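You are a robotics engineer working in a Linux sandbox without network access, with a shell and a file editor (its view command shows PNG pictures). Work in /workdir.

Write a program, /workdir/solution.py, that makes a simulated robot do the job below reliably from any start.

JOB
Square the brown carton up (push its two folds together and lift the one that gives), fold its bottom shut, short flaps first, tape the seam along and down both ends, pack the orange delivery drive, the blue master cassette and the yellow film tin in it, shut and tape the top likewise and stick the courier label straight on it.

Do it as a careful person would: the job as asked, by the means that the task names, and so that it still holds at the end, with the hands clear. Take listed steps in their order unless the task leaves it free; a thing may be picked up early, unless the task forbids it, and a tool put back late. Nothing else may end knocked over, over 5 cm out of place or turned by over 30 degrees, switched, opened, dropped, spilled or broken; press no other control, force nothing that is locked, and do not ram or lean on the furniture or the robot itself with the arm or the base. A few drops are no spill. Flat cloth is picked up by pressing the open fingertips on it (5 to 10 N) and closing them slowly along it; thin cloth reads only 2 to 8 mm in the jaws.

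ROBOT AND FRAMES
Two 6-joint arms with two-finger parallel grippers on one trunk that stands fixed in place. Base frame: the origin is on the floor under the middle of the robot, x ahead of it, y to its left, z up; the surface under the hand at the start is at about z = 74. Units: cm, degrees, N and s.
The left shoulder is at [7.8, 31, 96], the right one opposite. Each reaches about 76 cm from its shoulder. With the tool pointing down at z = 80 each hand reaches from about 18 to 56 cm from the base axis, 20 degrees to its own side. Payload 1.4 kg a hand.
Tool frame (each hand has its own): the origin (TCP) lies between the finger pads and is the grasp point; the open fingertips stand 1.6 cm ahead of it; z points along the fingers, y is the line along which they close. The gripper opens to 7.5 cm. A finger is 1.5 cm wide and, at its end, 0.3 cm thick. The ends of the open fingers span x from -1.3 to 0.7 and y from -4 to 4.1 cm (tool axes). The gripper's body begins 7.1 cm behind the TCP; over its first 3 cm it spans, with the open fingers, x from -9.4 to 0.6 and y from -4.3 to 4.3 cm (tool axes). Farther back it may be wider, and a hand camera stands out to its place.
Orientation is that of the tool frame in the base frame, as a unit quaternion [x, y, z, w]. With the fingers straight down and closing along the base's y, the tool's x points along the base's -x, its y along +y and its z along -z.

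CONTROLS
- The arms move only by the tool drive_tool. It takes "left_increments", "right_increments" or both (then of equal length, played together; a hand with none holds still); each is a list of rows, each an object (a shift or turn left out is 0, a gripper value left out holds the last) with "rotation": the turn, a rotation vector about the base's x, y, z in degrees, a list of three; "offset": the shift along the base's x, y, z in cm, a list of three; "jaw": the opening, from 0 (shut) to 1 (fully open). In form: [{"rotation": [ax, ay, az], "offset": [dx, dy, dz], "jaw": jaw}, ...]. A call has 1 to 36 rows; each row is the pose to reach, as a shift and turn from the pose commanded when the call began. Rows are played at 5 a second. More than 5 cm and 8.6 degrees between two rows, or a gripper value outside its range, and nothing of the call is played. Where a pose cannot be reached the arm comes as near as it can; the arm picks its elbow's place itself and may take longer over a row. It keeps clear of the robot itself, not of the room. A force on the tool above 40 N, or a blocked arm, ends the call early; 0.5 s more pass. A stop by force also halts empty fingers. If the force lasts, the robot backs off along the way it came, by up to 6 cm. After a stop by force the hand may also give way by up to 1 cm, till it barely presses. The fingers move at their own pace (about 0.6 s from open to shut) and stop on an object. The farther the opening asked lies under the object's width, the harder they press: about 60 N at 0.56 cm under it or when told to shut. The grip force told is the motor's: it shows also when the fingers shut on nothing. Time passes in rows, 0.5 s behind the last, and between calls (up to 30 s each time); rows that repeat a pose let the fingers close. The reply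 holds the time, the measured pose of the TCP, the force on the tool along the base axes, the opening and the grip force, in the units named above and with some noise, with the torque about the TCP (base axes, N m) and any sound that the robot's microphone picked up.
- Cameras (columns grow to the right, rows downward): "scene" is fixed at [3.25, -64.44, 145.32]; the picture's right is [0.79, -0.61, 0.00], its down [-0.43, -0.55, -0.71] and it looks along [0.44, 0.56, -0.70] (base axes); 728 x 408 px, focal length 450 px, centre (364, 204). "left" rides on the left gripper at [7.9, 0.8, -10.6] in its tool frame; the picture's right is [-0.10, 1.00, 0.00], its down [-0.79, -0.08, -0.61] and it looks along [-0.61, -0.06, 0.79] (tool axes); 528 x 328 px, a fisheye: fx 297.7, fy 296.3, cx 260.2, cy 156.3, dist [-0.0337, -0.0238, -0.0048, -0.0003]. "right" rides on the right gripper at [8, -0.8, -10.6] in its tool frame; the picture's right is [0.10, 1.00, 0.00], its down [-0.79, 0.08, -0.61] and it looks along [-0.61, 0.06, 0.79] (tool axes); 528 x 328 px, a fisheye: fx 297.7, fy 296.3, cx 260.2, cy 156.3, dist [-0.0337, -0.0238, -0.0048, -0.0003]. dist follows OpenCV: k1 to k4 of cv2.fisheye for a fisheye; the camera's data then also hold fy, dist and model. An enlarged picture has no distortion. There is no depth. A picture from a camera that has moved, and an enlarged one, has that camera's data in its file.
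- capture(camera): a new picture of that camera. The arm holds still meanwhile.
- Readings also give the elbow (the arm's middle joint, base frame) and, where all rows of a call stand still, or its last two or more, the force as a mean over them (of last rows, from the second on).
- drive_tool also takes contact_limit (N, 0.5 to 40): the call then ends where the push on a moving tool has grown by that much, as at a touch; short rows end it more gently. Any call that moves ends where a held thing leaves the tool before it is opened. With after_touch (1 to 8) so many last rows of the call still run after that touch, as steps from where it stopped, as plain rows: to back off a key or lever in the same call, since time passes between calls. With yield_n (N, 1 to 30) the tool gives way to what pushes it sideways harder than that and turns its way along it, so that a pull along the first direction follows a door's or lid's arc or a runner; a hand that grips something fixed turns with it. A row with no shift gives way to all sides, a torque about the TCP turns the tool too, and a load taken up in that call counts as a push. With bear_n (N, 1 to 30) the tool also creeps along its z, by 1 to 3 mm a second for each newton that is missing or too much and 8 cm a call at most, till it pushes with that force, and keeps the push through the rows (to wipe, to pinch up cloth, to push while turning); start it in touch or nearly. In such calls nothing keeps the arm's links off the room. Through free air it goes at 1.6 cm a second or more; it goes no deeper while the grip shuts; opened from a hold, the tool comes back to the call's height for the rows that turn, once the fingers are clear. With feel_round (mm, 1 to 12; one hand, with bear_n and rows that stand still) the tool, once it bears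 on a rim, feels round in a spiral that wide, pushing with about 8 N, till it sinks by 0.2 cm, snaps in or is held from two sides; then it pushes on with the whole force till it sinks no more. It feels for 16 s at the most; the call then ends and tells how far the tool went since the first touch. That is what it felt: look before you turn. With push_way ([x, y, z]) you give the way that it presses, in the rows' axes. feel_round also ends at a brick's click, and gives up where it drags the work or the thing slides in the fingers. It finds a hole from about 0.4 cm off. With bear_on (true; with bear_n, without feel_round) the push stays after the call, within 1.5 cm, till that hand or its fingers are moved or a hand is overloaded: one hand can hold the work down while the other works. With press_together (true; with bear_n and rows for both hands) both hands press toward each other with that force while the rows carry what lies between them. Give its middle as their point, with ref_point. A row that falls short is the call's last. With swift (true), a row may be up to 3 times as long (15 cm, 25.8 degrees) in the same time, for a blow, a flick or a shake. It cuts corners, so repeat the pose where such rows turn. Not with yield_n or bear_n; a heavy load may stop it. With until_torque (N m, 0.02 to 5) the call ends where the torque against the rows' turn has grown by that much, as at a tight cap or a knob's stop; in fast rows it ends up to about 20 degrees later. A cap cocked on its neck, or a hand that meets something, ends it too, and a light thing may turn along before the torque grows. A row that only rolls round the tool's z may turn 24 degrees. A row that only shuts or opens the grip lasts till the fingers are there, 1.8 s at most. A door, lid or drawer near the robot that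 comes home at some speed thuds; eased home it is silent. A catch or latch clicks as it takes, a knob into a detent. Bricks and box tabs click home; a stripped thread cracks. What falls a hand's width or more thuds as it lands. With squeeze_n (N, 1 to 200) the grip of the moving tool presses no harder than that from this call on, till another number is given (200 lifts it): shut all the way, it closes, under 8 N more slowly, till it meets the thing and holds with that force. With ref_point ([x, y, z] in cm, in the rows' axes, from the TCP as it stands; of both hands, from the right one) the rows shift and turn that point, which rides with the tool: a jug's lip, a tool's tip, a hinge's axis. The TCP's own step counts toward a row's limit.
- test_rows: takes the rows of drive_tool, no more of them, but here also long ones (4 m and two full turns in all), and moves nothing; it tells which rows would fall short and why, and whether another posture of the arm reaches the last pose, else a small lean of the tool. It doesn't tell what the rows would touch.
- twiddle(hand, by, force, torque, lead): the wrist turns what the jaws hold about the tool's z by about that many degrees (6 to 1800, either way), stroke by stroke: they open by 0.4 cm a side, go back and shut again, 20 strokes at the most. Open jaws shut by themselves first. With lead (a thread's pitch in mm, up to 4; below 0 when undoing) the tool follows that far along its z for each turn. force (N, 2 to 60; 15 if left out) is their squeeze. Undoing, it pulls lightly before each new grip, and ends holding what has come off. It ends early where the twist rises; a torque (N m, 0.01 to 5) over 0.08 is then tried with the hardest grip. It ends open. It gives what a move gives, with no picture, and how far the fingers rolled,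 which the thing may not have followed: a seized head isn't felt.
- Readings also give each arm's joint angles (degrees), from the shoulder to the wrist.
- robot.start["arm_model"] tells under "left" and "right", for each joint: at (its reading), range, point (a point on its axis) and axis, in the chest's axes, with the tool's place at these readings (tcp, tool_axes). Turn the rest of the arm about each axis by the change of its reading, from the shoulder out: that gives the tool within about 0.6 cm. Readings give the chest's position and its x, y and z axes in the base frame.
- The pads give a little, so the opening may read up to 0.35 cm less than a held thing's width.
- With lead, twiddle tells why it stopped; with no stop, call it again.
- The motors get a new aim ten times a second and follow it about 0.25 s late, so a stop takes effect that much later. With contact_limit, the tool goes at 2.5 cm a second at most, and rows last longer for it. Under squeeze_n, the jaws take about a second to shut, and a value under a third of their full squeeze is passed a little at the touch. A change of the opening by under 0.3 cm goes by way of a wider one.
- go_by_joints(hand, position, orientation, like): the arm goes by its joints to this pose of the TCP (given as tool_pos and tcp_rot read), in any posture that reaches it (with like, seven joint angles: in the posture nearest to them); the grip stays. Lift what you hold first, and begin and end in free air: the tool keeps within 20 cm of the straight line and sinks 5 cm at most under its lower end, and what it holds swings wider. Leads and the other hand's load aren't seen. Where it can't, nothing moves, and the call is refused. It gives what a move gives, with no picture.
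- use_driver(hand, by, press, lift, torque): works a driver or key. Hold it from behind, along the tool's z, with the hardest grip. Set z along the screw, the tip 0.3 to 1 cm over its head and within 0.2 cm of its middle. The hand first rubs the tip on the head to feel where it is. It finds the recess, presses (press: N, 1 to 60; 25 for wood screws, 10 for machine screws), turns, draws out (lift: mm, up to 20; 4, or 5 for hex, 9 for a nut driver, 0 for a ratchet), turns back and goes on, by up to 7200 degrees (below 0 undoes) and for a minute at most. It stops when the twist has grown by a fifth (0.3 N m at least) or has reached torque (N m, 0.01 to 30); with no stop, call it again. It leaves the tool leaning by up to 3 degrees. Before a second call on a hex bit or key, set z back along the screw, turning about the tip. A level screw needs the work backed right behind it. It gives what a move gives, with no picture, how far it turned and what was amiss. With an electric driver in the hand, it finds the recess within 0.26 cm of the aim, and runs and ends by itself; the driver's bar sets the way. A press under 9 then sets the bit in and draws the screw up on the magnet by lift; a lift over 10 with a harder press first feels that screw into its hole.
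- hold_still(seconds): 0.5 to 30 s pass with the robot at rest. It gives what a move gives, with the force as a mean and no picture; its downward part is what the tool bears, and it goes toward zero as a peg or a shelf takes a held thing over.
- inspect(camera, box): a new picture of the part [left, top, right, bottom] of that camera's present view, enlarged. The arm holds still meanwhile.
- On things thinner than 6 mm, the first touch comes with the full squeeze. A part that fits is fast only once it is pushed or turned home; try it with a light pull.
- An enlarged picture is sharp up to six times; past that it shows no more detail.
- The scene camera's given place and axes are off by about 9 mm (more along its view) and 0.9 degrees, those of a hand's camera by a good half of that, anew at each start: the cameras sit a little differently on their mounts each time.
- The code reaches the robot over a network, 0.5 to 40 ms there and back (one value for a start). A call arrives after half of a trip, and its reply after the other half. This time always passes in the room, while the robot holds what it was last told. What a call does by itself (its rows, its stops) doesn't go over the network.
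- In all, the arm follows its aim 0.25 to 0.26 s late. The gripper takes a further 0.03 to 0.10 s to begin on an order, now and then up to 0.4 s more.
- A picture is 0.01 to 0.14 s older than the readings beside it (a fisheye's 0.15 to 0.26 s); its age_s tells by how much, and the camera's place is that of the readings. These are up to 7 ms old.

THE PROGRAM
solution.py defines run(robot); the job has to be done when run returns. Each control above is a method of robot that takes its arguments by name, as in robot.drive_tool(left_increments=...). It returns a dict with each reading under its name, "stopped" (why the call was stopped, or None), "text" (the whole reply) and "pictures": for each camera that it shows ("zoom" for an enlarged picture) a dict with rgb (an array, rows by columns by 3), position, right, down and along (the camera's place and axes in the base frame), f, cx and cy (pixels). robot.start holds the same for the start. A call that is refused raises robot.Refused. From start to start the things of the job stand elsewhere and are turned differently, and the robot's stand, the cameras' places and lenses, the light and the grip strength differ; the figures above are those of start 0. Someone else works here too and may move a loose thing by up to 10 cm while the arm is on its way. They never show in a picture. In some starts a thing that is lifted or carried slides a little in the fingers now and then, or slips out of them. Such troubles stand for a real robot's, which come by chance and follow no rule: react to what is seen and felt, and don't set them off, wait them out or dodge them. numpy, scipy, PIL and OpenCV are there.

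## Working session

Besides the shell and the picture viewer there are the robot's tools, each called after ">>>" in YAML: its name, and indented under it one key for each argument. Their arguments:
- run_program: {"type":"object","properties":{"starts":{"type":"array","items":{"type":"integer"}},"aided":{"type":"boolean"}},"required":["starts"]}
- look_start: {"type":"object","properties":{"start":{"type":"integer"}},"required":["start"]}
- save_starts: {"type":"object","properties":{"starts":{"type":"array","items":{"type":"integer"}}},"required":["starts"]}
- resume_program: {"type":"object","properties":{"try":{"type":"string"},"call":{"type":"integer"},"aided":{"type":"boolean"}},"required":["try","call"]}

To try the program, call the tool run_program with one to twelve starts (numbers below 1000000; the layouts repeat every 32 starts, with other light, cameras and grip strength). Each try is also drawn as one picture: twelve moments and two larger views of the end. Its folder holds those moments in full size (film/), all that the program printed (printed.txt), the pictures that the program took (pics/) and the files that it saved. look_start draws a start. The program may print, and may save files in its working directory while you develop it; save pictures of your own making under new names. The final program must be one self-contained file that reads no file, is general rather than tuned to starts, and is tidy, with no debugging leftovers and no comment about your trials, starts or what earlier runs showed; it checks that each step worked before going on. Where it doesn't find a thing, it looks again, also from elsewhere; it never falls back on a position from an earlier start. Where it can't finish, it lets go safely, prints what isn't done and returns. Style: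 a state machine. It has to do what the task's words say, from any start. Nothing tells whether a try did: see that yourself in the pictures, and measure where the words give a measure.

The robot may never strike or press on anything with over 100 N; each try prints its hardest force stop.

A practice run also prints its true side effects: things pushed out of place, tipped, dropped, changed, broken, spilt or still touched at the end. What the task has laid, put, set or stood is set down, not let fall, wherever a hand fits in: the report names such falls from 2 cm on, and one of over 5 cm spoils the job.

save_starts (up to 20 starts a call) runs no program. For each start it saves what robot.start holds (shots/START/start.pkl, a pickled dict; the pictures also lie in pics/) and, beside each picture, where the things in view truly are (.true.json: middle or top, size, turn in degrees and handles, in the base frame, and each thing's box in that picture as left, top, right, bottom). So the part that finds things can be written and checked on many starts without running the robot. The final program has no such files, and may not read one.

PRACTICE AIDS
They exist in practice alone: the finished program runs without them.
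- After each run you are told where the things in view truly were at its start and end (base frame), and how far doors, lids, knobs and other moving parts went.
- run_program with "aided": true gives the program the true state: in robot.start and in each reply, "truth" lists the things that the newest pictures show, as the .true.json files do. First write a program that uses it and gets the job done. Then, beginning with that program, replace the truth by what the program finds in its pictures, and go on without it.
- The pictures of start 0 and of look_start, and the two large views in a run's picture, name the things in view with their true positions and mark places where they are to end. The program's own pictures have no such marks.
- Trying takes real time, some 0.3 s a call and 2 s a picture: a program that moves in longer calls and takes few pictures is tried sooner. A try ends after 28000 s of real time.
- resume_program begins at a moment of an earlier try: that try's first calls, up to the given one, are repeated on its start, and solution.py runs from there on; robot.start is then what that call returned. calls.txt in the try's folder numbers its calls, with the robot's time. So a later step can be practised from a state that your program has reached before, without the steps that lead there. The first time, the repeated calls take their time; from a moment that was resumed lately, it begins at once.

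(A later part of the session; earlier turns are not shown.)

```bash
cd /workdir && sed -n 1,420p src/f_job.py
```

```text
# ---------------------------------------------------------------- the job

class Taper:
    """Guides the gun's roller over the carton. In the lid's frame x runs along the seam, away from the robot."""

    END = 11.6  # x of the roller's axis when it touches an end wall
    PUSH = 7.0
    ROLLER = Gun.TAPING_HOLD.inv() @ Gun.ROLLER

    def __init__(self, arms, lid):
        self.arms, self.lid, self.trim = arms, lid, NOTHING
        self.low = -5.1 if lid.p[2] > TABLE + 13 else -4.1  # the top's tape ends where the bottom's does

    def step(self, x, z, lean, force=NOTHING):
        """The step that has the roller at x and z on the seam and the handle leaning back."""
        c, s, _ = spoke(lean)
        axes = np.array([(s, 0, -c), (c, 0, s), (0, -1, 0)]).T @ Gun.TAPING_HOLD.R
        return {"right": self.lid @ placing(self.ROLLER, (x, 0, z), axes, force)}

    def far_steps(self):
        end = self.END
        return [self.step(10, 5.5, 20), self.step(8.5, 2.8, 8), self.step(end + 2.9, 2.2, 18), self.step(end + 2.9, self.low, 5),
                self.step(end, -1, 5, -self.PUSH * X)]

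    def near_steps(self):
        end, push = -self.END, self.PUSH * X
        return [self.step(-9, 1.3, 50, -6 * Z), self.step(end - 1.6, -1, 56), self.step(end, -1, 56, push),
                self.step(end, self.low, 56, push), self.step(end - 4.5, -4, 33)]

    def steadying(self, x=1, yaw=0, tilt=35):
        """Steps that press the left fingertips on the lid, out of the other arm's way."""
        return within(self.lid, *({"left": finger("left", (x, y, z), 25, tilt, -press * Z, yaw)}
                                  for y, z, press in ((5, 4, 0), (3, 0.4, 0), (3, 0.4, 21))))

    def roller(self):
        return self.lid.inv() @ (self.arms.pose("right") @ self.ROLLER)

    def sight(self, bare, view):
        """Allow for how far off the seam the roller shows in the left hand's view; `bare` is that view without the gun."""
        ys, (x, y, z) = np.arange(-70, 71) / 10, self.roller()

        def across(view, image, xs, zs):
            return view.sample(self.lid @ slab(xs, zs, ys).reshape(-1, len(ys), 3)[..., (0, 2, 1)], image.astype(np.float32))

        light = np.log(across(bare, bare.light * bare.seen, range(1, 6), [0]).mean(0) + 0.01)
        dip = (np.minimum(np.roll(light, 4), np.roll(light, -4)) - light) * (np.abs(ys) < 2.5)
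        seam = ys[dip.argmax()] if dip.max() > 0.08 else 0.0
        changed = ramp(np.abs(np.log((view.smooth + 9) / (bare.smooth + 9))).max(-1), 0.2, 0.4)
        tape = np.minimum(changed, ramp(view.strength, 0.3, 0.5))
        band = across(view, (2 * tape - 1) * view.seen, [x - 1.2], z - np.linspace(0.4, 1.8, 6)).mean(0)
        match = np.convolve(band, np.ones(49) / 49, "same")
        if match.max() < 0.3:
            raise Trouble("the tape gun's roller does not show over the seam")
        middle = ys[match > match.max() - 0.01].mean()
        self.lid = self.lid @ Pose((seam + y - middle) * Y)

    def roll(self, x, z, lean, push=NOTHING, slack=0.7):
        """Take the roller to a place, trimming the force on the axes that it is free on; tells if tape was heard to unwind."""
        arms, free, calls = self.arms, push == 0, len(self.arms.heard)
        limit = vec(3.0, 1.0 if push.any() else 2.0, 3.0)
        for _ in range(4):
            arms.move(self.step(x, z, lean, push + self.trim * free), speed=5, spin=25)
            miss = ((x, 0, z) - self.roller()) * free
            give = arms.model["right"].give(arms.joints("right"), self.ROLLER) @ self.lid.R
            compliance = np.radians(give.T @ (give * ArmModel.STIFFNESS[:, None]))
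            self.trim = np.clip((self.trim + np.linalg.solve(compliance, miss)) * free, -limit, limit)
            if np.abs(miss[::2] if push.any() else miss).max() < slack:
                break
        if np.abs(miss[::2]).max() > 4.5:
            raise Trouble("the tape gun is held up")
        return "rip" in " ".join(arms.heard[calls:])

    @staticmethod
    def check(unwound, least, where):
        if sum(unwound) < least:
            raise Trouble(f"the tape did not take {where}")

    def up_far_end(self):
        end = self.END
        self.arms.move(self.far_steps()[2], speed=8)
        self.roll(end + 2.4, self.low, 5, slack=0.4)
        self.roll(end, self.low, 5, -1.5 * X, 0.45)
        self.lid = self.lid @ Pose(np.clip(self.roller()[0] - end, -1.5, 1.5) * X)
        unwound = [self.roll(end, z, 5, -self.PUSH * X) for z in np.linspace(self.low, -2.2, 4)]
        self.check([*unwound, any(self.roll(end, z, 5, -self.PUSH * X) for z in (-1.3, -0.9, -0.5))], 2, "on the far end")
        self.roll(end, -0.4, 5, -2.5 * X)
        self.roll(end, 0.2, 5, -1.2 * X)
        self.roll(end - 1.0, 1.9, 7)
        self.roll(9.2, 1.9, 7, slack=0.5)
        self.roll(9.2, 1.4, 8, -3 * Z)

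    def begin_seam(self):
        """Roll toward the left hand, as far as it takes for the tape to hold the flaps."""
        unwound = [self.roll(x, 1.5, 9, -self.PUSH * Z) for x in (9.0, 7.7, 6.3)]
        self.check([*unwound, any(self.roll(x, 1.5, 10, -self.PUSH * Z) for x in (5.0, 4.3, 3.7))], 2, "on the flaps")

    def finish_seam(self):
        xs = np.linspace(3.4, -9.2, 8)
        leans = np.interp(xs, (-9, -5, 1, 9), (50, 34, 18, 8))
        self.check([self.roll(x, 1.5, lean, -self.PUSH * Z) for x, lean in zip(xs, leans)], 5, "along the seam")

    def down_near_end(self):
        """The gun's cheek catches on the wall's edge, so the roller hops over it. Then the gun tips till its blade cuts."""
        arms, end, push = self.arms, -self.END, self.PUSH * X
        self.roll(-10, 1.8, 54, -Z, 1.5)
        self.roll(end - 1.4, 1.3, 56, slack=1.0)
        unwound, wall = [], end
        for z in (-1.0, *np.linspace(-2.6, -5.6, 6)):
            if z > -3 or self.roller()[2] > z + 1.7:
                self.trim, out = NOTHING, wall - (1.2 if z > -3 else 1.6)
                self.roll(out, self.roller()[2], 56, slack=3.0)
                self.roll(out, z, 56, slack=0.5)
                unwound += [self.roll(end, z, 56, 0.3 * push, 2.0)]
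                wall = np.clip(self.roller()[0], end - 1.5, wall)
            unwound += [self.roll(end, z, 56, push, 2.0 if z > -2 else 1.0)]
            if self.roller()[2] < (self.low + 0.2 if sum(unwound) > 2 else -4.9):
                break
        for lean in (48, 42, 37, 32):
            calls = len(arms.heard)
            self.roll(end, self.low + 0.5, lean, 4 * X, 3.0)
            if " ".join(arms.heard[calls:]).strip().endswith("snap"):
                break
        arms.move(self.near_steps()[-1], speed=6)
        self.check(unwound, 2, "on the near end")


class Job:
    """The state machine. Each state does one step, checks it, and returns the state to go on with."""

    def __init__(self, robot):
        self.arms = Arms(robot)
        self.carton, self.gun, self.feeder = Carton(), Gun(), Feeder()
        self.items = [Item("delivery drive", "orange", (9.1, 5.5, 2.0), (6.4, 3.7), 3.6),
                      Item("film tin", "yellow", (5.5, 5.5, 2.1), (3.9, 2.8), -5.6),
                      Item("master cassette", "blue", (7.5, 5.2, 1.7), (6.0, 3.6), 0.5, layer=2.1)]
        self.pilot = Pilot(self.arms, [self.carton, self.gun, self.feeder, *self.items])
        self.eyes = Eyes(self.arms, self.pilot)
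        self.unpacked = list(self.items)
        self.gun_home = self.flat_place = self.tape_place = self.pack_place = None
        self.held = {}  # for a hand: what it holds, and the pose in which it took it
        self.label_tilt = self.label_skew = 0.0
        self.gaps = itertools.cycle((0.7, 0.5, 1.0))  # openings that bring the right hand's upper fingertip up to the crease

    def run(self):
        again = {self.square_up: self.lay_out, self.widen: self.lay_out, self.stand_up: self.lay_out,
                 self.short_flaps: self.spread_flaps, self.long_flaps: self.spread_flaps, self.take_gun: self.long_flaps,
                 self.tape: self.long_flaps, self.lay_gun_down: self.check_tape, self.check_tape: self.long_flaps,
                 self.pack: self.look_inside, self.stick_label: self.check_label}
        state, troubles = self.survey, collections.Counter()
        while state:
            try:
                state = state()
            except (Trouble, self.arms.robot.Refused) as trouble:
                print(f"{state.__name__}: {trouble}")
                troubles[state] += 1
                if not self.recover() or troubles[state] > 3:
                    print(f"Not done: {state.__name__} and the steps after it.")
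                    return
                state = again.get(state, state)

    def recover(self):
        """Put down what the hands hold, take them away and look at the carton; tells whether that went well."""
        arms, pilot = self.arms, self.pilot
        for _ in range(3):
            try:
                for hand in HANDS[::-1]:
                    pose, empty = arms.pose(hand), not len(pilot.cargo[hand])
                    arms.move({hand: pose}, jaws={hand: min(arms.width(hand) + 1.5, OPENING)} if empty else {})
                    for _ in range(6):
                        if arms.pose(hand).p[2] < np.clip(pose.p[2] + 3.5, TABLE + 19, TABLE + 25):
                            arms.move({hand: arms.pose(hand).shifted(3 * Z - pose.R[:, 2])}, speed=8)
                            arms.take_as_read(hand)
                for hand in list(self.held):
                    self.put_back(hand)
                pilot.park()
                if not self.carton.taped:
                    self.carton.long = min(self.carton.long, Carton.SPRUNG)
                if self.gun_home:
                    self.eyes.locate(self.carton)
                return True
            except (Trouble, arms.robot.Refused) as trouble:
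                print(f"recover: {trouble}")
        return False

    def grip(self, hand, thing, width, balls, squeeze=200):
        """Shut the fingers on a thing; `balls` fill it, in the tool frame."""
        self.arms.move(jaws={hand: 0}, squeeze_n=squeeze)
        if abs(self.arms.width(hand) - width) > 0.7:
            raise Trouble(f"the {thing.name} is not in the fingers")
        self.held[hand], self.pilot.cargo[hand] = (thing, self.arms.aim[hand]), np.array(balls)
        self.pilot.things.remove(thing)

    def let_go(self, hand, wider):
        self.arms.load[hand], self.pilot.cargo[hand] = (0.0, NOTHING), np.empty((0, 4))
        self.arms.move({hand: self.arms.aim[hand]})
        self.arms.move(jaws={hand: min(self.arms.width(hand) + wider, OPENING)}, squeeze_n=200)
        self.pilot.things.append(self.held.pop(hand)[0])

    def leave(self, hand):
        """Let go of a thing on the table and lift the hand off it."""
        self.let_go(hand, 2.8)
        self.arms.move({hand: self.arms.aim[hand].shifted(7 * Z)})

    def put_back(self, hand):
        """Lay what a hand holds where it was taken, unless it has slipped out."""
        _, hold = self.held[hand]
        if self.arms.width(hand) > 1:
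            self.pilot.park(OTHER[hand])
            self.pilot.go({hand: hold.shifted(7 * Z)})
            self.arms.move({hand: hold}, speed=6)
        self.leave(hand)

    def come_to(self, thing, hand, plan, opening):
        """Go to the first of the steps that plan() gives and look again from there; returns the steps planned anew."""
        for _ in range(4):
            self.pilot.go(plan()[0], {hand: opening})
            before = thing.frame.p
            if not self.eyes.measure(thing, self.eyes.look([hand])):
                self.eyes.locate(thing, [hand])
            if np.linalg.norm(thing.frame.p - before) < 1.5:
                steps = plan()
                self.pilot.go(steps[0], {hand: opening})
                return steps
        raise Trouble(f"the {thing.name} does not stay in its place")

    # ---- looking round and making room

    def survey(self):
        self.eyes.survey(self.carton, [self.gun, self.feeder, *self.items])
        self.eyes.locate(self.gun, ["right"])
        for thing in (self.feeder, *self.items):
            self.eyes.locate(thing, ["left"])
        self.gun_home = self.gun.frame
        return self.turn_gun

    def turn_gun(self):
        """Slide the gun out of the carton's way, and round to where the wrist can take it for taping."""
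        x, y, own = self.gun.values

        def plan(yaw, nearer, aside):
            return within(level(x - nearer, aside, yaw), {"right": Gun.TAPING_HOLD}, {"right": Gun.TAPING_HOLD.shifted(7 * Z)})

        if y > -37 or self.pilot.choose(plan, yaw=[own], nearer=[0], aside=[y])[1] < 0:
            choice, _ = self.pilot.choose(plan, yaw=range(30, 75, 10), nearer=(0, 2, 4, 6, 8), aside=[min(y, -39.5)])
            self.slide_gun(level(x - choice["nearer"], choice["aside"], choice["yaw"]))
        return self.plan

    def plan(self):
        """Pick the places where the carton is squared up, taped and packed."""
        front, pilot = self.eyes.front, self.pilot
        fixed = Solids(self.feeder.parts() + self.gun.parts())

        def spots(x, y, outline):
            grid = [vec(x + dx, y + dy, TABLE) for dx in (0, 2, -2, -4, 4) for dy in range(-10, 15, 2)]
            return sorted(grid, key=lambda p: 2 * abs(p[0] - x) + abs(p[1] - y) - 9 * min(0, fixed.distance(p + outline).min()))[:9]

        def taping(spot, yaw):
            tapers = [Taper(self.arms, level(*spot[:2], yaw, height)) for height in (16.4, 10.1)]
            return [step for taper in tapers for step in
                    taper.far_steps() + [{**taper.steadying()[-1], **step} for step in taper.near_steps()]]

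        def packing(spot, yaw):
            return [step for item in self.items for step in self.lowering(item, level(*spot[:2], yaw))]

        def squaring(spot):
            return [step for phase in self.popping(Pose(spot + 11.6 * Y)) + self.clasping(Pose(spot)) for step in phase[:7]]

        choice, _ = pilot.choose(taping, spot=spots(np.clip(front + 10, 44, 48), -3, drum(0, 0, 14.5, [3])), yaw=(-28, -33, -23))
        self.tape_place = level(*choice["spot"][:2], choice["yaw"])
        choice, _ = pilot.choose(packing, spot=spots(np.clip(front + 9, 38, 47), max(3, front - 26), drum(0, 0, 13, [3])), yaw=(60, 50, 70))
        self.pack_place = level(*choice["spot"][:2], choice["yaw"])
        x, y = self.tape_place.p[:2]
        outline = slab(range(-12, 15, 2), range(-26, 13, 2), [3])
        self.flat_place = Pose(pilot.choose(squaring, fixed, spot=spots(x, y + 2, outline))[0]["spot"])
        return self.clear

    def clear(self):
        """Slide the things to pack out of the carton's way, to where the left hand reaches them well."""
        needed = [self.flat_place @ slab((-12, 12), (-24, 11), (0, 9)), self.flat_place @ slab((-2, 10), (10, 23), (0, 9)),
                  self.tape_place @ drum(0, 0, 14.5, (0, 9)), self.pack_place @ drum(0, 0, 13, (0, 9))]
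        for item in sorted(self.items, key=lambda item: self.pilot.reach("left", item.frame.p)):
            self.make_handy(item, needed)
        return self.lay_out

    def make_handy(self, item, needed):
        neighbours = Solids(self.feeder.parts() + [other.parts()[0] for other in self.unpacked if other is not item])
        needed = Solids(needed)

        def faults(points, spare):
            points = points + Z
            return np.maximum([item.radius + spare - needed.distance(points),
                               item.radius + spare + 1 - neighbours.distance(points),
                               item.radius + spare - 2 - self.eyes.bare_table(points),
                               self.pilot.reach("left", points) - 46 + spare,
                               29 + spare - points[..., 0]], 0).sum(0)

        for tries in range(6):
            if faults(item.frame.p, 0.0) == 0:
                return
            begin = item.frame.p
            grid = slab(range(22, 75), range(-20, 48), [TABLE])
            goal = grid[np.argmin(30 * faults(grid, 1.5) + np.linalg.norm(grid - begin, axis=1) - 1.05 * grid[:, 1])]
            if np.linalg.norm(goal - begin) < 2.0 + tries:
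                return
            self.drag(item, self.slide_way(item, goal, grid[::2]))
            self.eyes.locate(item, ["left"])
        raise Trouble(f"the {item.name} could not be slid within reach")

    def slide_way(self, item, goal, turns):
        """A way over the table with one turn, clear of the feeder and, as far as can be, of the other things."""
        begin, shares = item.frame.p, np.linspace(0, 1, 12)[:, None, None]
        hard, soft = Solids(self.feeder.parts()), self.pilot.solids(item)
        costs = 0
        for end in (begin, goal):
            points = end + shares * (turns - end) + 0.5 * Z
            short = [weight * np.maximum(item.radius + 1 - room, 0) ** 2 for weight, room in
                     ((3, hard.distance(points)), (1, soft.distance(points)), (1, self.eyes.bare_table(points) + 2),
                      (1, points[..., 0] - 30 + item.radius))]
            costs = costs + np.linalg.norm(turns - end, axis=1) * (1 + np.sum(short, 0).mean(0))
        return [begin, turns[np.argmin(costs)], goal]

    def drawing(self, thing, hand, points):
        """Steps that press a fingertip on a thing at the first point and draw it through the others."""
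        pilot = self.pilot

        def plan(pitch, roll, yaw):
            def at(point, force=NOTHING):
                lean = np.interp(pilot.reach(hand, point), (25, 45, 56, 62), (8, 22, 25, 35)) + pitch
                return {hand: finger(hand, point, lean, 0, force, pilot.outward(hand, point) + yaw, roll)}

            pulls = [at(b, 3 * unit(b - a + 1e-6) - 5 * Z) for a, b in zip(points, points[1:])]
            return [at(points[0] + 3.5 * Z), at(points[0], -5 * Z), *pulls, at(points[-1]), at(points[-1] + 4 * Z)]

        return pilot.steps(plan, pilot.solids(thing), pitch=(0, -8, 5, -16), roll=(0, -25, 25), yaw=(0, 20, -20))

    def drag(self, item, way):
        """Draw a thing over the table with a fingertip on its middle, or, from far off, between the fingers."""
        arms, pilot = self.arms, self.pilot
        way = np.vstack([np.linspace(a, b, 8)[:-1] for a, b in zip(way, way[1:])] + way[-1:])
        hand = "right" if pilot.reach("left", way[0]) > max(pilot.reach("right", way[0]), 62) else "left"
        pinch = pilot.reach(hand, way[0]) > 63
        if pinch or hand == "right":
            way = way[:np.argmax(pilot.reach("left", way) < 58) + 1]

        def plan():
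            points = way + np.outer(np.linspace(1, 0, len(way)), item.frame.p - way[0])

            def pinching(pitch, share):
                outward = pilot.outward(hand, points[0])
                yaw = outward + share * wrap(item.values[2] - outward, 180) * (not item.round)
                grip = 1.6 * Z + (3.8 - item.length / 2) * spoke(yaw)
                return [{hand: finger(hand, point + grip, pitch, yaw=yaw)} for point in (points[0] + 4 * Z, *points, points[-1] + 5 * Z)]

            if pinch:
                return pilot.steps(pinching, pilot.solids(item), pitch=(42, 46, 50, 53), share=(1.0, 0.7))
            return self.drawing(item, hand, points + (item.height - 0.1) * Z)

        pilot.park(OTHER[hand])
        _, touch, *pulls, away = self.come_to(item, hand, plan, OPENING * pinch)
        if np.linalg.norm(item.frame.p - way[0]) > 3:
            return
        arms.move(touch, speed=5)
        arms.move(jaws={hand: 0})
        arms.move(*pulls, speed=5 if pinch else 9)
        arms.move(jaws={hand: OPENING * pinch})
        arms.move(away)
        item.values[:2] = way[-1, :2]

    def lay_out(self):
        """Slide the flat carton to where both its folds are free."""
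        carton = self.carton
        others, outline = self.pilot.solids(carton), slab(np.linspace(-11.5, 11.5, 9), np.linspace(-23, 10, 12), [1])
        for _ in range(4):
            self.eyes.locate(carton)
            begin = carton.frame @ Pose(R=turn(Z, -90))
            if carton.values[3] > carton.AJAR:
                return self.widen if carton.lying else self.spread_flaps
            if (begin.gap(self.flat_place) < (1.8, 7)).all():
                return self.square_up

            def frames(aside):
                return [begin.shifted(aside).toward(self.flat_place, share) for share in np.linspace(0, 1, 6)]

            def room(aside):
                return min(2.0, *(others.distance(frame @ outline).min() for frame in frames(aside))) - 0.05 * np.abs(aside).sum()

            way = [begin] + frames(max(slab((0, -3), (1, 4, 7), [0]), key=room))
            over, *steps = together(*(self.drawing(carton, hand, [frame @ vec(0, 11 * side - 6.5, 0.8) for frame in way])
                                      for hand, side in SIDE.items()))
            self.pilot.go(over, dict.fromkeys(HANDS, 0))
            self.arms.move(*steps, speed=8)
            carton.values[:3] = *self.flat_place.p[:2], heading(self.flat_place.R[:, 1])
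        raise Trouble("the flat carton did not slide to its place")

    # ---- squaring the carton up

    @staticmethod
    def popping(anchor, span=33.0):
        """Steps that slide the fingertips against the flat carton's folds, lift the right one and push ever harder.

        The walls give only to a push right on the creases, whose heights the slanted fingers take from the table.
        """
        def step(angle, length, push, up=0.0, slid=0.0, tilt=50):
            along = turn(X, -angle) @ -Y
            return {"left": finger("left", (0, -slid, 0.2 + up), 10, tilt, 0.9 * push * along[1] * Y - (2.5 + 0.15 * push) * (up == 0) * Z),
                    "right": finger("right", length * along + (0.4 + up) * Z, 10, 30, -push * along - 3 * (angle + up == 0) * Z)}

        folds = [20 * X + 13 * spoke(corner) for corner in (45, 58, 50, 42)]
        phases = ([step(0, 36.8, 0, up, tilt=-5) for up in (4, 0)], [step(0, 36.8, push, slid=3.2, tilt=-5) for push in (1, 5)],
                  [step(angle, span, 5) for angle in (0, 2, 7, 12)], [step(12, span, push) for push in range(8, 25, 3)],
                  [step(heading(fold), np.linalg.norm(fold) + span - 33, push) for fold, push in zip(folds, (5, 5, 1, 0))],
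                  [step(14, 34, 0, 3)])
        return [within(anchor, *phase) for phase in phases]

    @staticmethod
    def widening(anchor, corner):
        """Steps that come down beside the partly opened carton, push its raised fold on past square, and let go."""
        def step(angle, push=0.0):
            c, s, _ = spoke(angle)
            return {"left": finger("left", 0.1 * Z, 10, 50, vec(0, -0.6 * push / s, -4)),
```

```bash
cd /workdir && sed -n 415,884p src/f_job.py
```

```text
    @staticmethod
    def widening(anchor, corner):
        """Steps that come down beside the partly opened carton, push its raised fold on past square, and let go."""
        def step(angle, push=0.0):
            c, s, _ = spoke(angle)
            return {"left": finger("left", 0.1 * Z, 10, 50, vec(0, -0.6 * push / s, -4)),
                    "right": finger("right", (0, -21 - 13 * c, max(13 * s - 2.3, 0.8)), 10, -3, push / s * Y)}

        def away(y):
            return {"left": finger("left", (0, 3.5, 5), 10, 50), "right": finger("right", (0, y, 14), 10, 0)}

        return within(anchor, away(-36), step(corner), *(step(angle, 3.6) for angle in np.linspace(corner, 100, 5)),
                      step(70, 1), step(52), away(-31))

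    def pop(self, anchor):
        """Push the folds together and lift the right one, till the creases give."""
        arms = self.arms

        def span():
            return np.linalg.norm(arms.tip("left") - arms.tip("right"))

        def from_here():
            if not 30.0 < span() < 34.5:
                raise Trouble("the flat carton is not between the fingertips")
            return self.popping(Pose((*arms.tip("left")[:2], TABLE), anchor.R), span())[2:]

        (over, down), close, *_ = self.popping(anchor)
        self.pilot.go(over, {"left": 0, "right": next(self.gaps)})
        arms.move(down, speed=6)
        arms.move(*close, speed=3)
        arms.move(from_here()[0][0])
        lift, harder, arc, away = from_here()
        arms.move(*lift[:2], speed=0.6)
        arms.move(*lift[2:], speed=3)
        for step in harder:
            before = span()
            arms.move(step, speed=4, dwell=2)
            if span() < min(before - 0.7, 31.5):
                arms.move(*arc, *away, speed=6)
                return
        arms.move(*lift[::-1], over, speed=6)
        raise Trouble("the folds did not give")

    def square_up(self):
        self.pop(self.carton.frame @ Pose(11.6 * X, turn(Z, -90)))
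        self.check_opened(Carton.AJAR)
        return self.widen

    def widen(self):
        """Take the raised fold on past square, so that the carton springs back no more than it has to."""
        over, *steps = self.widening(self.carton.frame @ Pose(11 * X, turn(Z, -90)), self.carton.values[3])
        self.pilot.go(over, dict.fromkeys(HANDS, 0))
        self.arms.move(*steps, speed=6)
        self.check_opened(38)
        return self.stand_up

    def check_opened(self, least):
        self.carton.values[3] = Carton.SLANTED
        self.eyes.locate(self.carton)
        if self.carton.values[3] < least:
            raise Trouble("the carton did not open")

    @staticmethod
    def clasping(frame, corner=48.0):
        """Steps that push the lying, slanted carton square by its short bottom flaps and clasp it there."""
        def step(angle, gap=0.0, push=0.0, tilt=-3):
            c, s, _ = spoke(angle)
            up, out = vec(0, -c, s), vec(0, s, c)
            left = vec(-7.5, 10, 0.35) + 5.0 * up + (0.55 + gap) * out
            edge = vec(-8.2, -10, 0.35) + 12.7 * up - 0.35 * out
            right = edge - (0, gap + (1.1 if tilt < 20 else 0.2), 2.6)
            force = push / s * unit(left - (edge if tilt < 20 else right))
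            return {"left": finger("left", left, 30, 35 + 0.62 * (angle - 48), -force - push * max(c, 0) * Z),
                    "right": finger("right", right, 30, tilt, force)}

        return [within(frame, step(corner, 3.5)),
                within(frame, step(corner), *(step(angle, 0, 3.5) for angle in np.linspace(corner, 98, 5)), step(96, 0, 3.5, 65))]

    def stand_up(self):
        """Lift the carton by its short bottom flaps, so that it swings bottom up, and crease them to hold it square."""
        carton, arms = self.carton, self.arms
        frame = carton.frame @ Pose(R=turn(Z, -90))
        near, clasp = self.clasping(frame, carton.values[3])
        self.pilot.go(near[0], dict.fromkeys(HANDS, 0))
        arms.move(*clasp, speed=4)
        begin = Pose((arms.tip("left") + arms.tip("right")) / 2, frame.R)
        first = begin.inv() @ arms.tip("left")
        last = np.linalg.norm(first) * unit(vec(-2.2, 10, 0))
        end = level(*self.flat_place.p[:2], 0, 21.2)

        def holding(left, pitch, tilt=65, push=3.5, press=0.0):
            return {hand: finger(hand, side * left, pitch, tilt, -side * push * unit(left) - press * Z) for hand, side in SIDE.items()}

        high = end.shifted(vec(-3.5, 0, 1.8))
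        lift = [within(begin.toward(high, share), holding(np.linalg.norm(first) * unit(first + (last - first) * share ** 2),
                                                          30 - 15 * share))[0] for share in (0, 0.3, 0.6, 0.85, 1)]
        arms.move(*lift, speed=6, dwell=3)
        crease = within(end, holding(last, 15))
        for inward, lower, tilt, push, press in ((0, 0.8, 62, 8, 0), (1.2, 1.2, 57, 9, 0), (2.2, 2.5, 49, 7, 3),
                                                 (3.0, 3.3, 41, 4, 5), (3.5, 4.8, 33, 1, 5)):
            crease += within(end.shifted(-lower * Z), holding(last - inward * Y, 15, tilt, push, press))
        arms.move(*crease, speed=4)
        arms.move(*within(end, holding(last + 5 * Y, 15, 30, 0)), speed=6)
        fallen, carton.values = carton.values, vec(*end.p[:2], 97, 95)
        carton.lying, carton.short = False, carton.CREASED
        try:
            self.eyes.locate(carton)
        except Trouble:
            carton.lying, carton.short, carton.values = True, 0, fallen
            raise
        if abs(carton.values[3] - 90) > 25:
            raise Trouble("the carton does not stand square")
        return self.short_flaps

    # ---- flaps

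    def facing(self, yaw, height=0.0):
        """The standing carton's frame, by whichever end heads nearer to `yaw`."""
        x, y, own = self.carton.values[:3]
        return level(x, y, yaw + wrap(own - yaw, 180), height)

    def fold(self, steps, stops, speed):
        """Fold a flap with each hand. At the stops the fingertips must have kept up, or they go back the way they came."""
        arms = self.arms
        self.pilot.go(steps[0], dict.fromkeys(HANDS, 0))
        for first, last in zip((0, *stops), stops):
            arms.move(*steps[first + 1:last + 1], speed=speed)
            if arms.lag() > 3.5:
                arms.move(*({hand: pose.shifted(NOTHING) for hand, pose in step.items()} for step in steps[last::-1]), speed=speed)
                raise Trouble("a flap did not fold")

    def spread_flaps(self):
        """Ease the long flaps apart, since the short ones catch on a long flap that leans in."""
        carton = self.carton
        if carton.long:
            return self.long_flaps
        self.swing(level(*self.flat_place.p[:2], 80), (15.0, 35.0))
        frame = self.facing(80, carton.lid + 4.9)

        def plan(pitch, tilt):
            return [{hand: finger(hand, frame @ (side * y * Y + z * Z), pitch, tilt, side * push * frame.R[:, 1]) for hand, side in SIDE.items()}
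                    for y, z, push in ((4, 4, 0), (4, 0, 0), (5.8, 0, 0), (7.3, 0, 3), (5.8, 0, 0), (4.5, 0, 0), (4.5, 4, 0))]

        over, *steps = self.pilot.steps(plan, self.pilot.solids(carton), pitch=(15, 25, 35), tilt=(30, 22, 38))
        self.pilot.go(over, dict.fromkeys(HANDS, 0))
        self.arms.move(*steps, speed=6)
        self.eyes.locate(carton)
        return self.short_flaps

    def short_flaps(self):
        """Bend the short flaps far in, one while the other keeps the carton square, so that they spring back level."""
        carton = self.carton
        frame = self.facing(90, carton.waist + carton.SHORT_HINGE) @ Pose(R=turn(Z, -90))
        pushed = np.clip((frame.p - self.flat_place.p)[1], -2.5, 2.5) * (carton.short == carton.CREASED)

        def plan(hand, pitch, tilt):
            rest = min(carton.short + 11 * SIDE[hand] * pushed, 50)  # in creasing, the carton went toward the flap that gave more

            def on(angle, push=0.0, gap=0.0):
                c, s, _ = spoke(angle)
                normal = vec(0, c, s)
                at = vec(-1.2, 10.17 - 5.6 * s, 5.6 * c) + (0.4 + gap) * normal
                return either(hand, at, pitch, np.interp(angle, (25, 90, 155), (tilt, 18, 7)), -push * normal)

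            fold = [on(angle, min(0.25 * (angle - rest), 5.5)) for angle in np.linspace(rest, 120, 8)]
            bend, wait = [on(138, 5.5), on(156, 6), on(156, 6), on(138, 4), on(120, 2.5)], [on(120, 4)] * 5
            return within(frame, on(rest, 0, 3), *fold, *(bend + wait if hand == "left" else wait + bend), on(95), on(75), on(75, 0, 9))

        steps = self.pilot.pair(plan, self.pilot.solids(carton), tilt=(40, 30, 20), pitch=(16, 20))
        self.fold(steps, (4, 10, 15), 6)
        self.arms.move(*steps[16:], speed=6)
        carton.short = 88
        self.eyes.locate(carton)
        return self.long_flaps

    def carry(self, *way):
        """Take the standing carton between two fingertips, one on each long side, and their middle through the frames."""
        def plan(hand, pitch, tilt):
            def at(frame, push=4.0, gap=0.0):
                return within(frame, either(hand, (7.1 + gap) * Y, pitch, tilt, -push * Y))[0]

            return [at(way[0], 0, 3), at(way[0], 0), *map(at, way), at(way[-1], 0), at(way[-1], 0, 3.5)]

        beside, *steps = self.pilot.pair(plan, self.pilot.solids(self.carton), pitch=(15, 25, 35, 45, 55), tilt=(60, 55, 50))
        self.pilot.go(beside, dict.fromkeys(HANDS, 0))
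        self.arms.move(*steps, speed=5)

    def swing(self, place, tolerance=(2.0, 6.0)):
        """Slide the standing carton round to a place."""
        carton = self.carton
        for _ in range(4):
            begin = self.facing(heading(place.R[:, 0]))
            if (begin.gap(place) < tolerance).all():
                return
            if carton.long:
                self.carry(*(begin.toward(place, share).shifted(3.8 * Z) for share in (0, 0.5, 1)))
            else:
                self.tow(begin, place)
            carton.values[:3] = *place.p[:2], heading(place.R[:, 0])
            self.eyes.locate(carton)
            tolerance = 1.25 * np.array(tolerance)
        raise Trouble("the carton did not slide to its place")

    def tow(self, begin, place):
        """Pinch an open long flap and draw the carton by it."""
        arms, least = self.arms, wrap(heading(place.R[:, 0]) - heading(begin.R[:, 0]))

        def plan(hand, side, back, lean, pitch, angle):
            hold = Pose((0, side * 6.67, self.carton.lid + 4.4), turn(Z, back) @ turn(Y, -lean) @ DOWN)
            way = [Pose(begin.toward(place, share).p, turn(Z, share * angle) @ begin.R) @ hold for share in np.linspace(0, 1, 7)]
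            first, last = (Pose(pose.p + 5 * Z, turn(spoke(self.pilot.outward(hand, pose.p) - 90), pitch) @ pose.R)
                           for pose in (way[0], way[-1]))
            return [{hand: pose} for pose in (first, *way, last)]

        steps = self.pilot.steps(plan, self.pilot.solids(self.carton), hand=("right", "left"), side=(1, -1), back=(0, 180),
                                 lean=(0, 15, -15, 30, -30), pitch=(10, 25), angle=(least, least - math.copysign(180, least)))
        (hand,) = steps[0]
        self.pilot.park(OTHER[hand])
        self.pilot.go(steps[0], {hand: 4.5})
        arms.move(steps[1], speed=6)
        arms.move(jaws={hand: 0})
        arms.move(*steps[2:-1], spin=30, speed=10)
        arms.move(jaws={hand: 3.5})
        arms.move(steps[-1], speed=8)

    def long_flaps(self):
        """Fold both long flaps down and leave the left hand's open fingers across the seam."""
        carton, arms = self.carton, self.arms
        self.swing(self.tape_place)
        lid = self.facing(0, carton.lid)

        def plan(hand, pitch, tilt, x):
            def on(angle, gap=0.0):
                c, s, _ = spoke(angle)
                normal = vec(0, c, s)
                at = vec(x, 6.67 - 5.4 * s, 5.4 * c - 0.18) + (0.4 + gap) * normal
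                return either(hand, at, pitch, tilt - angle * 20 / 90, -min(0.3 * angle, 7.5) * normal)
            return within(lid, on(0, 2.5), *(on(angle) for angle in (0, 10, 25, 40, 55, 70, 80, 90)))

        steps = self.pilot.pair(plan, self.pilot.solids(carton), pitch=(15, 25, 35, 45, 55), tilt=(48,), x=(0, -2, -4))
        self.fold(steps, (5, 8), 4)
        if any((lid.inv() @ arms.tip(hand))[2] > 1.8 for hand in HANDS):
            raise Trouble("the long flaps did not go down")
        carton.long = 90

        def spread(y, z, press=0.0):
            return {"left": finger("left", (-4.3, y, z), 33, 0, -press * Z)}

        keep = finger("right", lid.inv() @ arms.tip("right"), 10, 52, -8.5 * Z)
        arms.move(*within(lid, {"left": finger("left", (-2, 4.3, 7.5), 35, 20), "right": keep}))
        arms.move(*within(lid, spread(1.8, 6.5)), jaws={"left": 3.6})
        arms.move(*within(lid, spread(1.3, 4), spread(0.1, 2.5, 5), spread(-0.3, 0.5, 8), spread(-0.1, 0.5, 22)), speed=4)
        arms.move(*within(lid, {"right": finger("right", (0, -10, 6), 10, 52)}))
        return self.take_gun

    # ---- taping

    def slide_gun(self, goal):
        """Slide the gun round over the table by its handle."""
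        gun, hold = self.gun, Gun.SLIDING_HOLD
        self.grasp_gun(hold, 3.0)
        self.arms.move(*({"right": gun.frame.toward(goal, share) @ hold} for share in np.linspace(0, 1, 6)))
        gun.values[:] = *goal.p[:2], heading(goal.R[:, 0])
        self.leave("right")
        self.eyes.locate(gun, ["right"])

    def grasp_gun(self, hold, borne):
        gun, to_tool = self.gun, hold.inv()
        _, grasp = self.come_to(gun, "right", lambda: within(gun.frame, {"right": hold.shifted(9 * Z)}, {"right": hold}), 6)
        self.arms.move(grasp, speed=8)
        self.grip("right", gun, 2.2, np.column_stack([to_tool @ [(0, 0, 2.9), Gun.ROLLER, (-17.5, -2.5, 2.9)], (6.0, 3.0, 2.0)]))
        self.arms.load["right"] = (borne, to_tool @ Gun.MIDDLE)

    def take_gun(self):
        """Take the gun with the camera on the roller's side."""
        arms = self.arms
        self.eyes.locate(self.gun, ["right"])
        self.turn_gun()
        self.grasp_gun(Gun.TAPING_HOLD, Gun.WEIGHT)
        hold = arms.aim["right"]
        arms.move({"right": hold.shifted(Z)}, {"right": hold.shifted(9 * Z)}, speed=8)
        return self.tape

    def tape(self):
        """Roll tape up the far end, along the seam and down the near end, and tip the gun to cut it."""
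        carton, arms, pilot = self.carton, self.arms, self.pilot
        lid = self.facing(0, carton.lid)
        taper, bare = Taper(arms, lid), self.eyes.look(["left"])
        pilot.go(taper.far_steps()[0])
        arms.move(taper.far_steps()[1], speed=6)
        taper.sight(*bare, *self.eyes.look(["left"]))
        taper.up_far_end()
        taper.begin_seam()
        carton.taped = True

        def aside(yaw, pitch):
            return within(lid, {"left": finger("left", (0, 17, 7), pitch, 0, yaw=yaw)})

        arms.move(*within(lid, *({"left": finger("left", at, pitch)} for at, pitch in (((-5, 0, 0.5), 33), ((-6, 2, 3), 40), ((-6, 9, 3), 40)))), speed=8)
        arms.move(*pilot.steps(aside, pilot.solids(), yaw=(-30, -15, 0), pitch=(35, 45)))
        taper.finish_seam()

        def steady(**values):
            return [{**left, **right} for right in [{}] + taper.near_steps() for left in taper.steadying(**values)]

        steadying = pilot.steps(steady, x=(1, 3, -1, 5), yaw=(0, -20, 20), tilt=(35, 28, 42))[:3]
        pilot.go(steadying[0], {"left": 0})
        arms.move(*steadying[1:], speed=10)
        taper.down_near_end()
        arms.move(*steadying[::-1], speed=10)
        return self.lay_gun_down

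    def lay_gun_down(self):
        self.put_back("right")
        return self.check_tape

    def check_tape(self):
        carton = self.carton
        self.eyes.locate(carton)
        if self.feel(carton.lid + 1.2):
            carton.taped = False
            raise Trouble("the tape does not hold the flaps")
        return self.take_label if carton.floored else self.turn_over

    def feel(self, height):
        """Tells whether the left fingertips meet a long flap on their way down to a height."""
        def plan(pitch):
            return within(self.facing(0, height), *({"left": finger("left", (0, 3, z), pitch)} for z in (6, 0)))

        over, down = self.pilot.steps(plan, pitch=(15, 25, 35))
        self.pilot.go(over, {"left": 0})
        self.arms.move(down, speed=6, dwell=1)
        push = self.arms.push("left")
        self.arms.move(over)
        return push[2] < -4.5

    # ---- turning over and packing

    def turn_over(self):
        """Lift the carton by the long flaps that it stands on, so that it swings round, and set it on its bottom."""
        carton, others = self.carton, self.pilot.solids(self.carton)
        begin, swept = self.facing(0), slab(range(0, 19, 2), (-8, 0, 8), [5])
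        frame = max((level(*begin.p[:2], yaw) for yaw in (0, -10, -20, -30)), key=lambda f: min(others.distance(f @ swept).min(), 0))
        way = ((-2, 3.8), (-1, 7), (0, 10.5), (-2, 13), (-2, 16), (0, 19), (2, 19), (2, 12.7))
        self.carry(begin @ Pose((-2, 0, 3.8)), *(frame @ Pose((x, 0, z)) for x, z in way))
        carton.floored, carton.taped, carton.short, carton.long = True, False, 0, 0
        self.eyes.locate(carton)
        if self.feel(carton.lid + carton.FLAP - 2.3):
            carton.floored, carton.taped, carton.short, carton.long = False, True, 90, 90
            raise Trouble("the carton did not swing round")
        return self.pack

    def lowering(self, item, frame):
        """Steps that take an item into the carton, the hand leaning to keep its camera and wrist off the flaps."""
        end = np.sign(item.place)
        x = end * max(abs(item.place), 2.5)
        return within(frame, *({"left": finger("left", (x, -1.1, z), -12 if item.layer else -17, -11 * end, yaw=90 + 90 * end)}
                               for z in (20, 6 + item.layer, 2.1 + item.layer)))

    def pack(self):
        """Put the next item into the carton."""
        carton, arms, pilot, item = self.carton, self.arms, self.pilot, self.unpacked[0]
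        self.swing(self.pack_place, (3.0, 10.0))
        pilot.park("right")
        self.eyes.locate(item, ["left"])
        self.make_handy(item, [carton.frame @ slab((-10.5, 10.5), (-7, 7), (0, 9))])
        frame = self.facing(heading(self.pack_place.R[:, 0]))
        over, low, down = self.lowering(item, frame)
        offset = max(2.5 - abs(item.place), 0)

        def plan(yaw, lean):
            return within(item.frame @ Pose(R=turn(Z, yaw)), *({"left": finger("left", (-offset, 0, z), -lean)} for z in (5, 0.45)))

        above, grasp = self.come_to(item, "left", lambda: pilot.steps(
            plan, pilot.solids(item), OPENING, yaw=range(0, 360, 45 if item.round else 180),
            lean=np.arange(12 if item.layer else 17, -4, -2.5)), OPENING)
        arms.move(grasp, speed=6)
        self.grip("left", item, item.width, [(side * (item.length / 2 - 3) - offset, 0, 1.0, 2.5) for side in (1, -1)], 30)
        arms.move(above, speed=8)
        pilot.go(over)
        arms.move(low, speed=10)
        arms.move(down, speed=4)
        self.let_go("left", 1.2)
        arms.move(low, over, speed=10)
        return self.look_inside

    def look_inside(self):
        """See whether the item lies in the carton; if not, it is fetched again."""
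        item, frame = self.unpacked[0], self.facing(heading(self.pack_place.R[:, 0]))
        self.pilot.go(self.lowering(item, frame)[0], {"left": OPENING})
        (view,) = self.eyes.look(["left"])
        if all(view.area(colour, frame.shifted((2.7 + item.layer) * Z), 18, 11) > 2 for colour in item.patches):
            self.unpacked.remove(item)
            item.values = None
        self.eyes.locate(self.carton)
        return self.pack if self.unpacked else self.spread_flaps

    # ---- label, and tidying up

    def take_label(self):
        """Pinch the label's free end and peel it off the feeder."""
        arms, pilot, feeder = self.arms, self.pilot, self.feeder
        self.swing(self.tape_place, (4.0, 10.0))
        self.eyes.locate(feeder, ["left"])

        def plan(pitch, tilt):
            return within(feeder.frame, *({"left": finger("left", (x, 0, z), pitch, tilt, roll=-90)}
                                          for x, z in ((-8, 8), (-3.8, 7.5), (-6.8, 9), (-11, 14))))

        choice, _ = pilot.choose(plan, pilot.solids(feeder), 3.4, pitch=(65, 60, 55), tilt=(10, 20, 30, 40, 0))
        before, edge, *away = plan(**choice)
        self.label_tilt, self.label_skew = choice["tilt"], 0.0
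        pilot.go(before, {"left": 3.4})
        arms.move(edge, speed=5)
        arms.move(jaws={"left": 0})
        arms.move(*away, speed=4)
        (behind,) = self.eyes.look(["left"])
        pilot.cargo["left"] = np.array([(0, 0, z, 4.0) for z in (4, 8)])
        pilot.go(self.offering(-2, -4.5, 8))
        label = Pose(arms.tip("left"), self.facing(0).R @ turn(Y, 36)) @ Pose(3.9 * X)
        match, skew = self.eyes.find_label(self.eyes.lookout({"right": label.p}, 7, lean=0), label)
        if match < 0.25 and behind.area("pale", feeder.frame @ Pose((0.9, 0, 7.5)), 5, 5) > 10:
            pilot.cargo["left"] = np.empty((0, 4))
            raise Trouble("the label stayed on its feeder")
        if match > 0.45:
            self.label_skew = skew - np.clip(skew, -4, 4)
        return self.stick_label

    def offering(self, x, y, z):
        """The step that holds the label, sloping down along the seam, at a place over the lid."""
        pose = finger("left", (x, y, z), 64, self.label_tilt, yaw=-self.label_skew, roll=-90)
        return {"left": self.facing(0, self.carton.lid) @ pose}

    def stick_label(self):
        """Lay the label's far end on the lid, hold it there with the right hand, slip the left one out and press it on."""
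        arms, pilot, left = self.arms, self.pilot, self.offering

        def right(x, z, press=0.0):
            return {"right": self.facing(0, self.carton.lid) @ finger("right", (x, 0, z), 35, 0, -press * Z, yaw=65)}

        arms.move(left(-2, 0, 8))
        arms.move(left(-2, 0, 4.5), left(-3.1, 0, 1.6), speed=3)
        pilot.cargo["left"] = np.zeros((1, 4))
        pilot.go(right(4, 4), {"right": 0})
        pilot.cargo["left"] = np.empty((0, 4))
        arms.move(right(4, 0.3), right(4, 0.3, 8), speed=5)
        arms.move(left(-3.1, 0, 1.8), jaws={"left": 1.1}, dwell=3)
        arms.move(left(-5.4, 0, 2.2), left(-8, 0, 2.5), left(-10, 0, 5), speed=4)
        pilot.park("left")
        arms.move(right(4, 0.3), right(4, 3), right(-3, 3), right(-3, 0.3), right(-3, 0.3, 8), right(-3, 0.3), right(-3, 5), speed=8)
        return self.check_label

    def check_label(self):
        views = self.eyes.locate(self.carton)
        match, skew = max(self.eyes.find_label([view], self.facing(0, self.carton.lid)) for view in views)
        if match < 0.25 or abs(skew) > 8:
            print("Not done: the label does not lie straight on the lid.")
        return self.tidy

    def tidy(self):
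        """Slide the gun back to where it lay and take the hands away."""
        self.eyes.locate(self.gun, ["right"])
        if (self.gun.frame.gap(self.gun_home) > (2.5, 12)).any():
            self.slide_gun(self.gun_home)
        self.pilot.park()
        return None


def run(robot):
    Job(robot).run()
```

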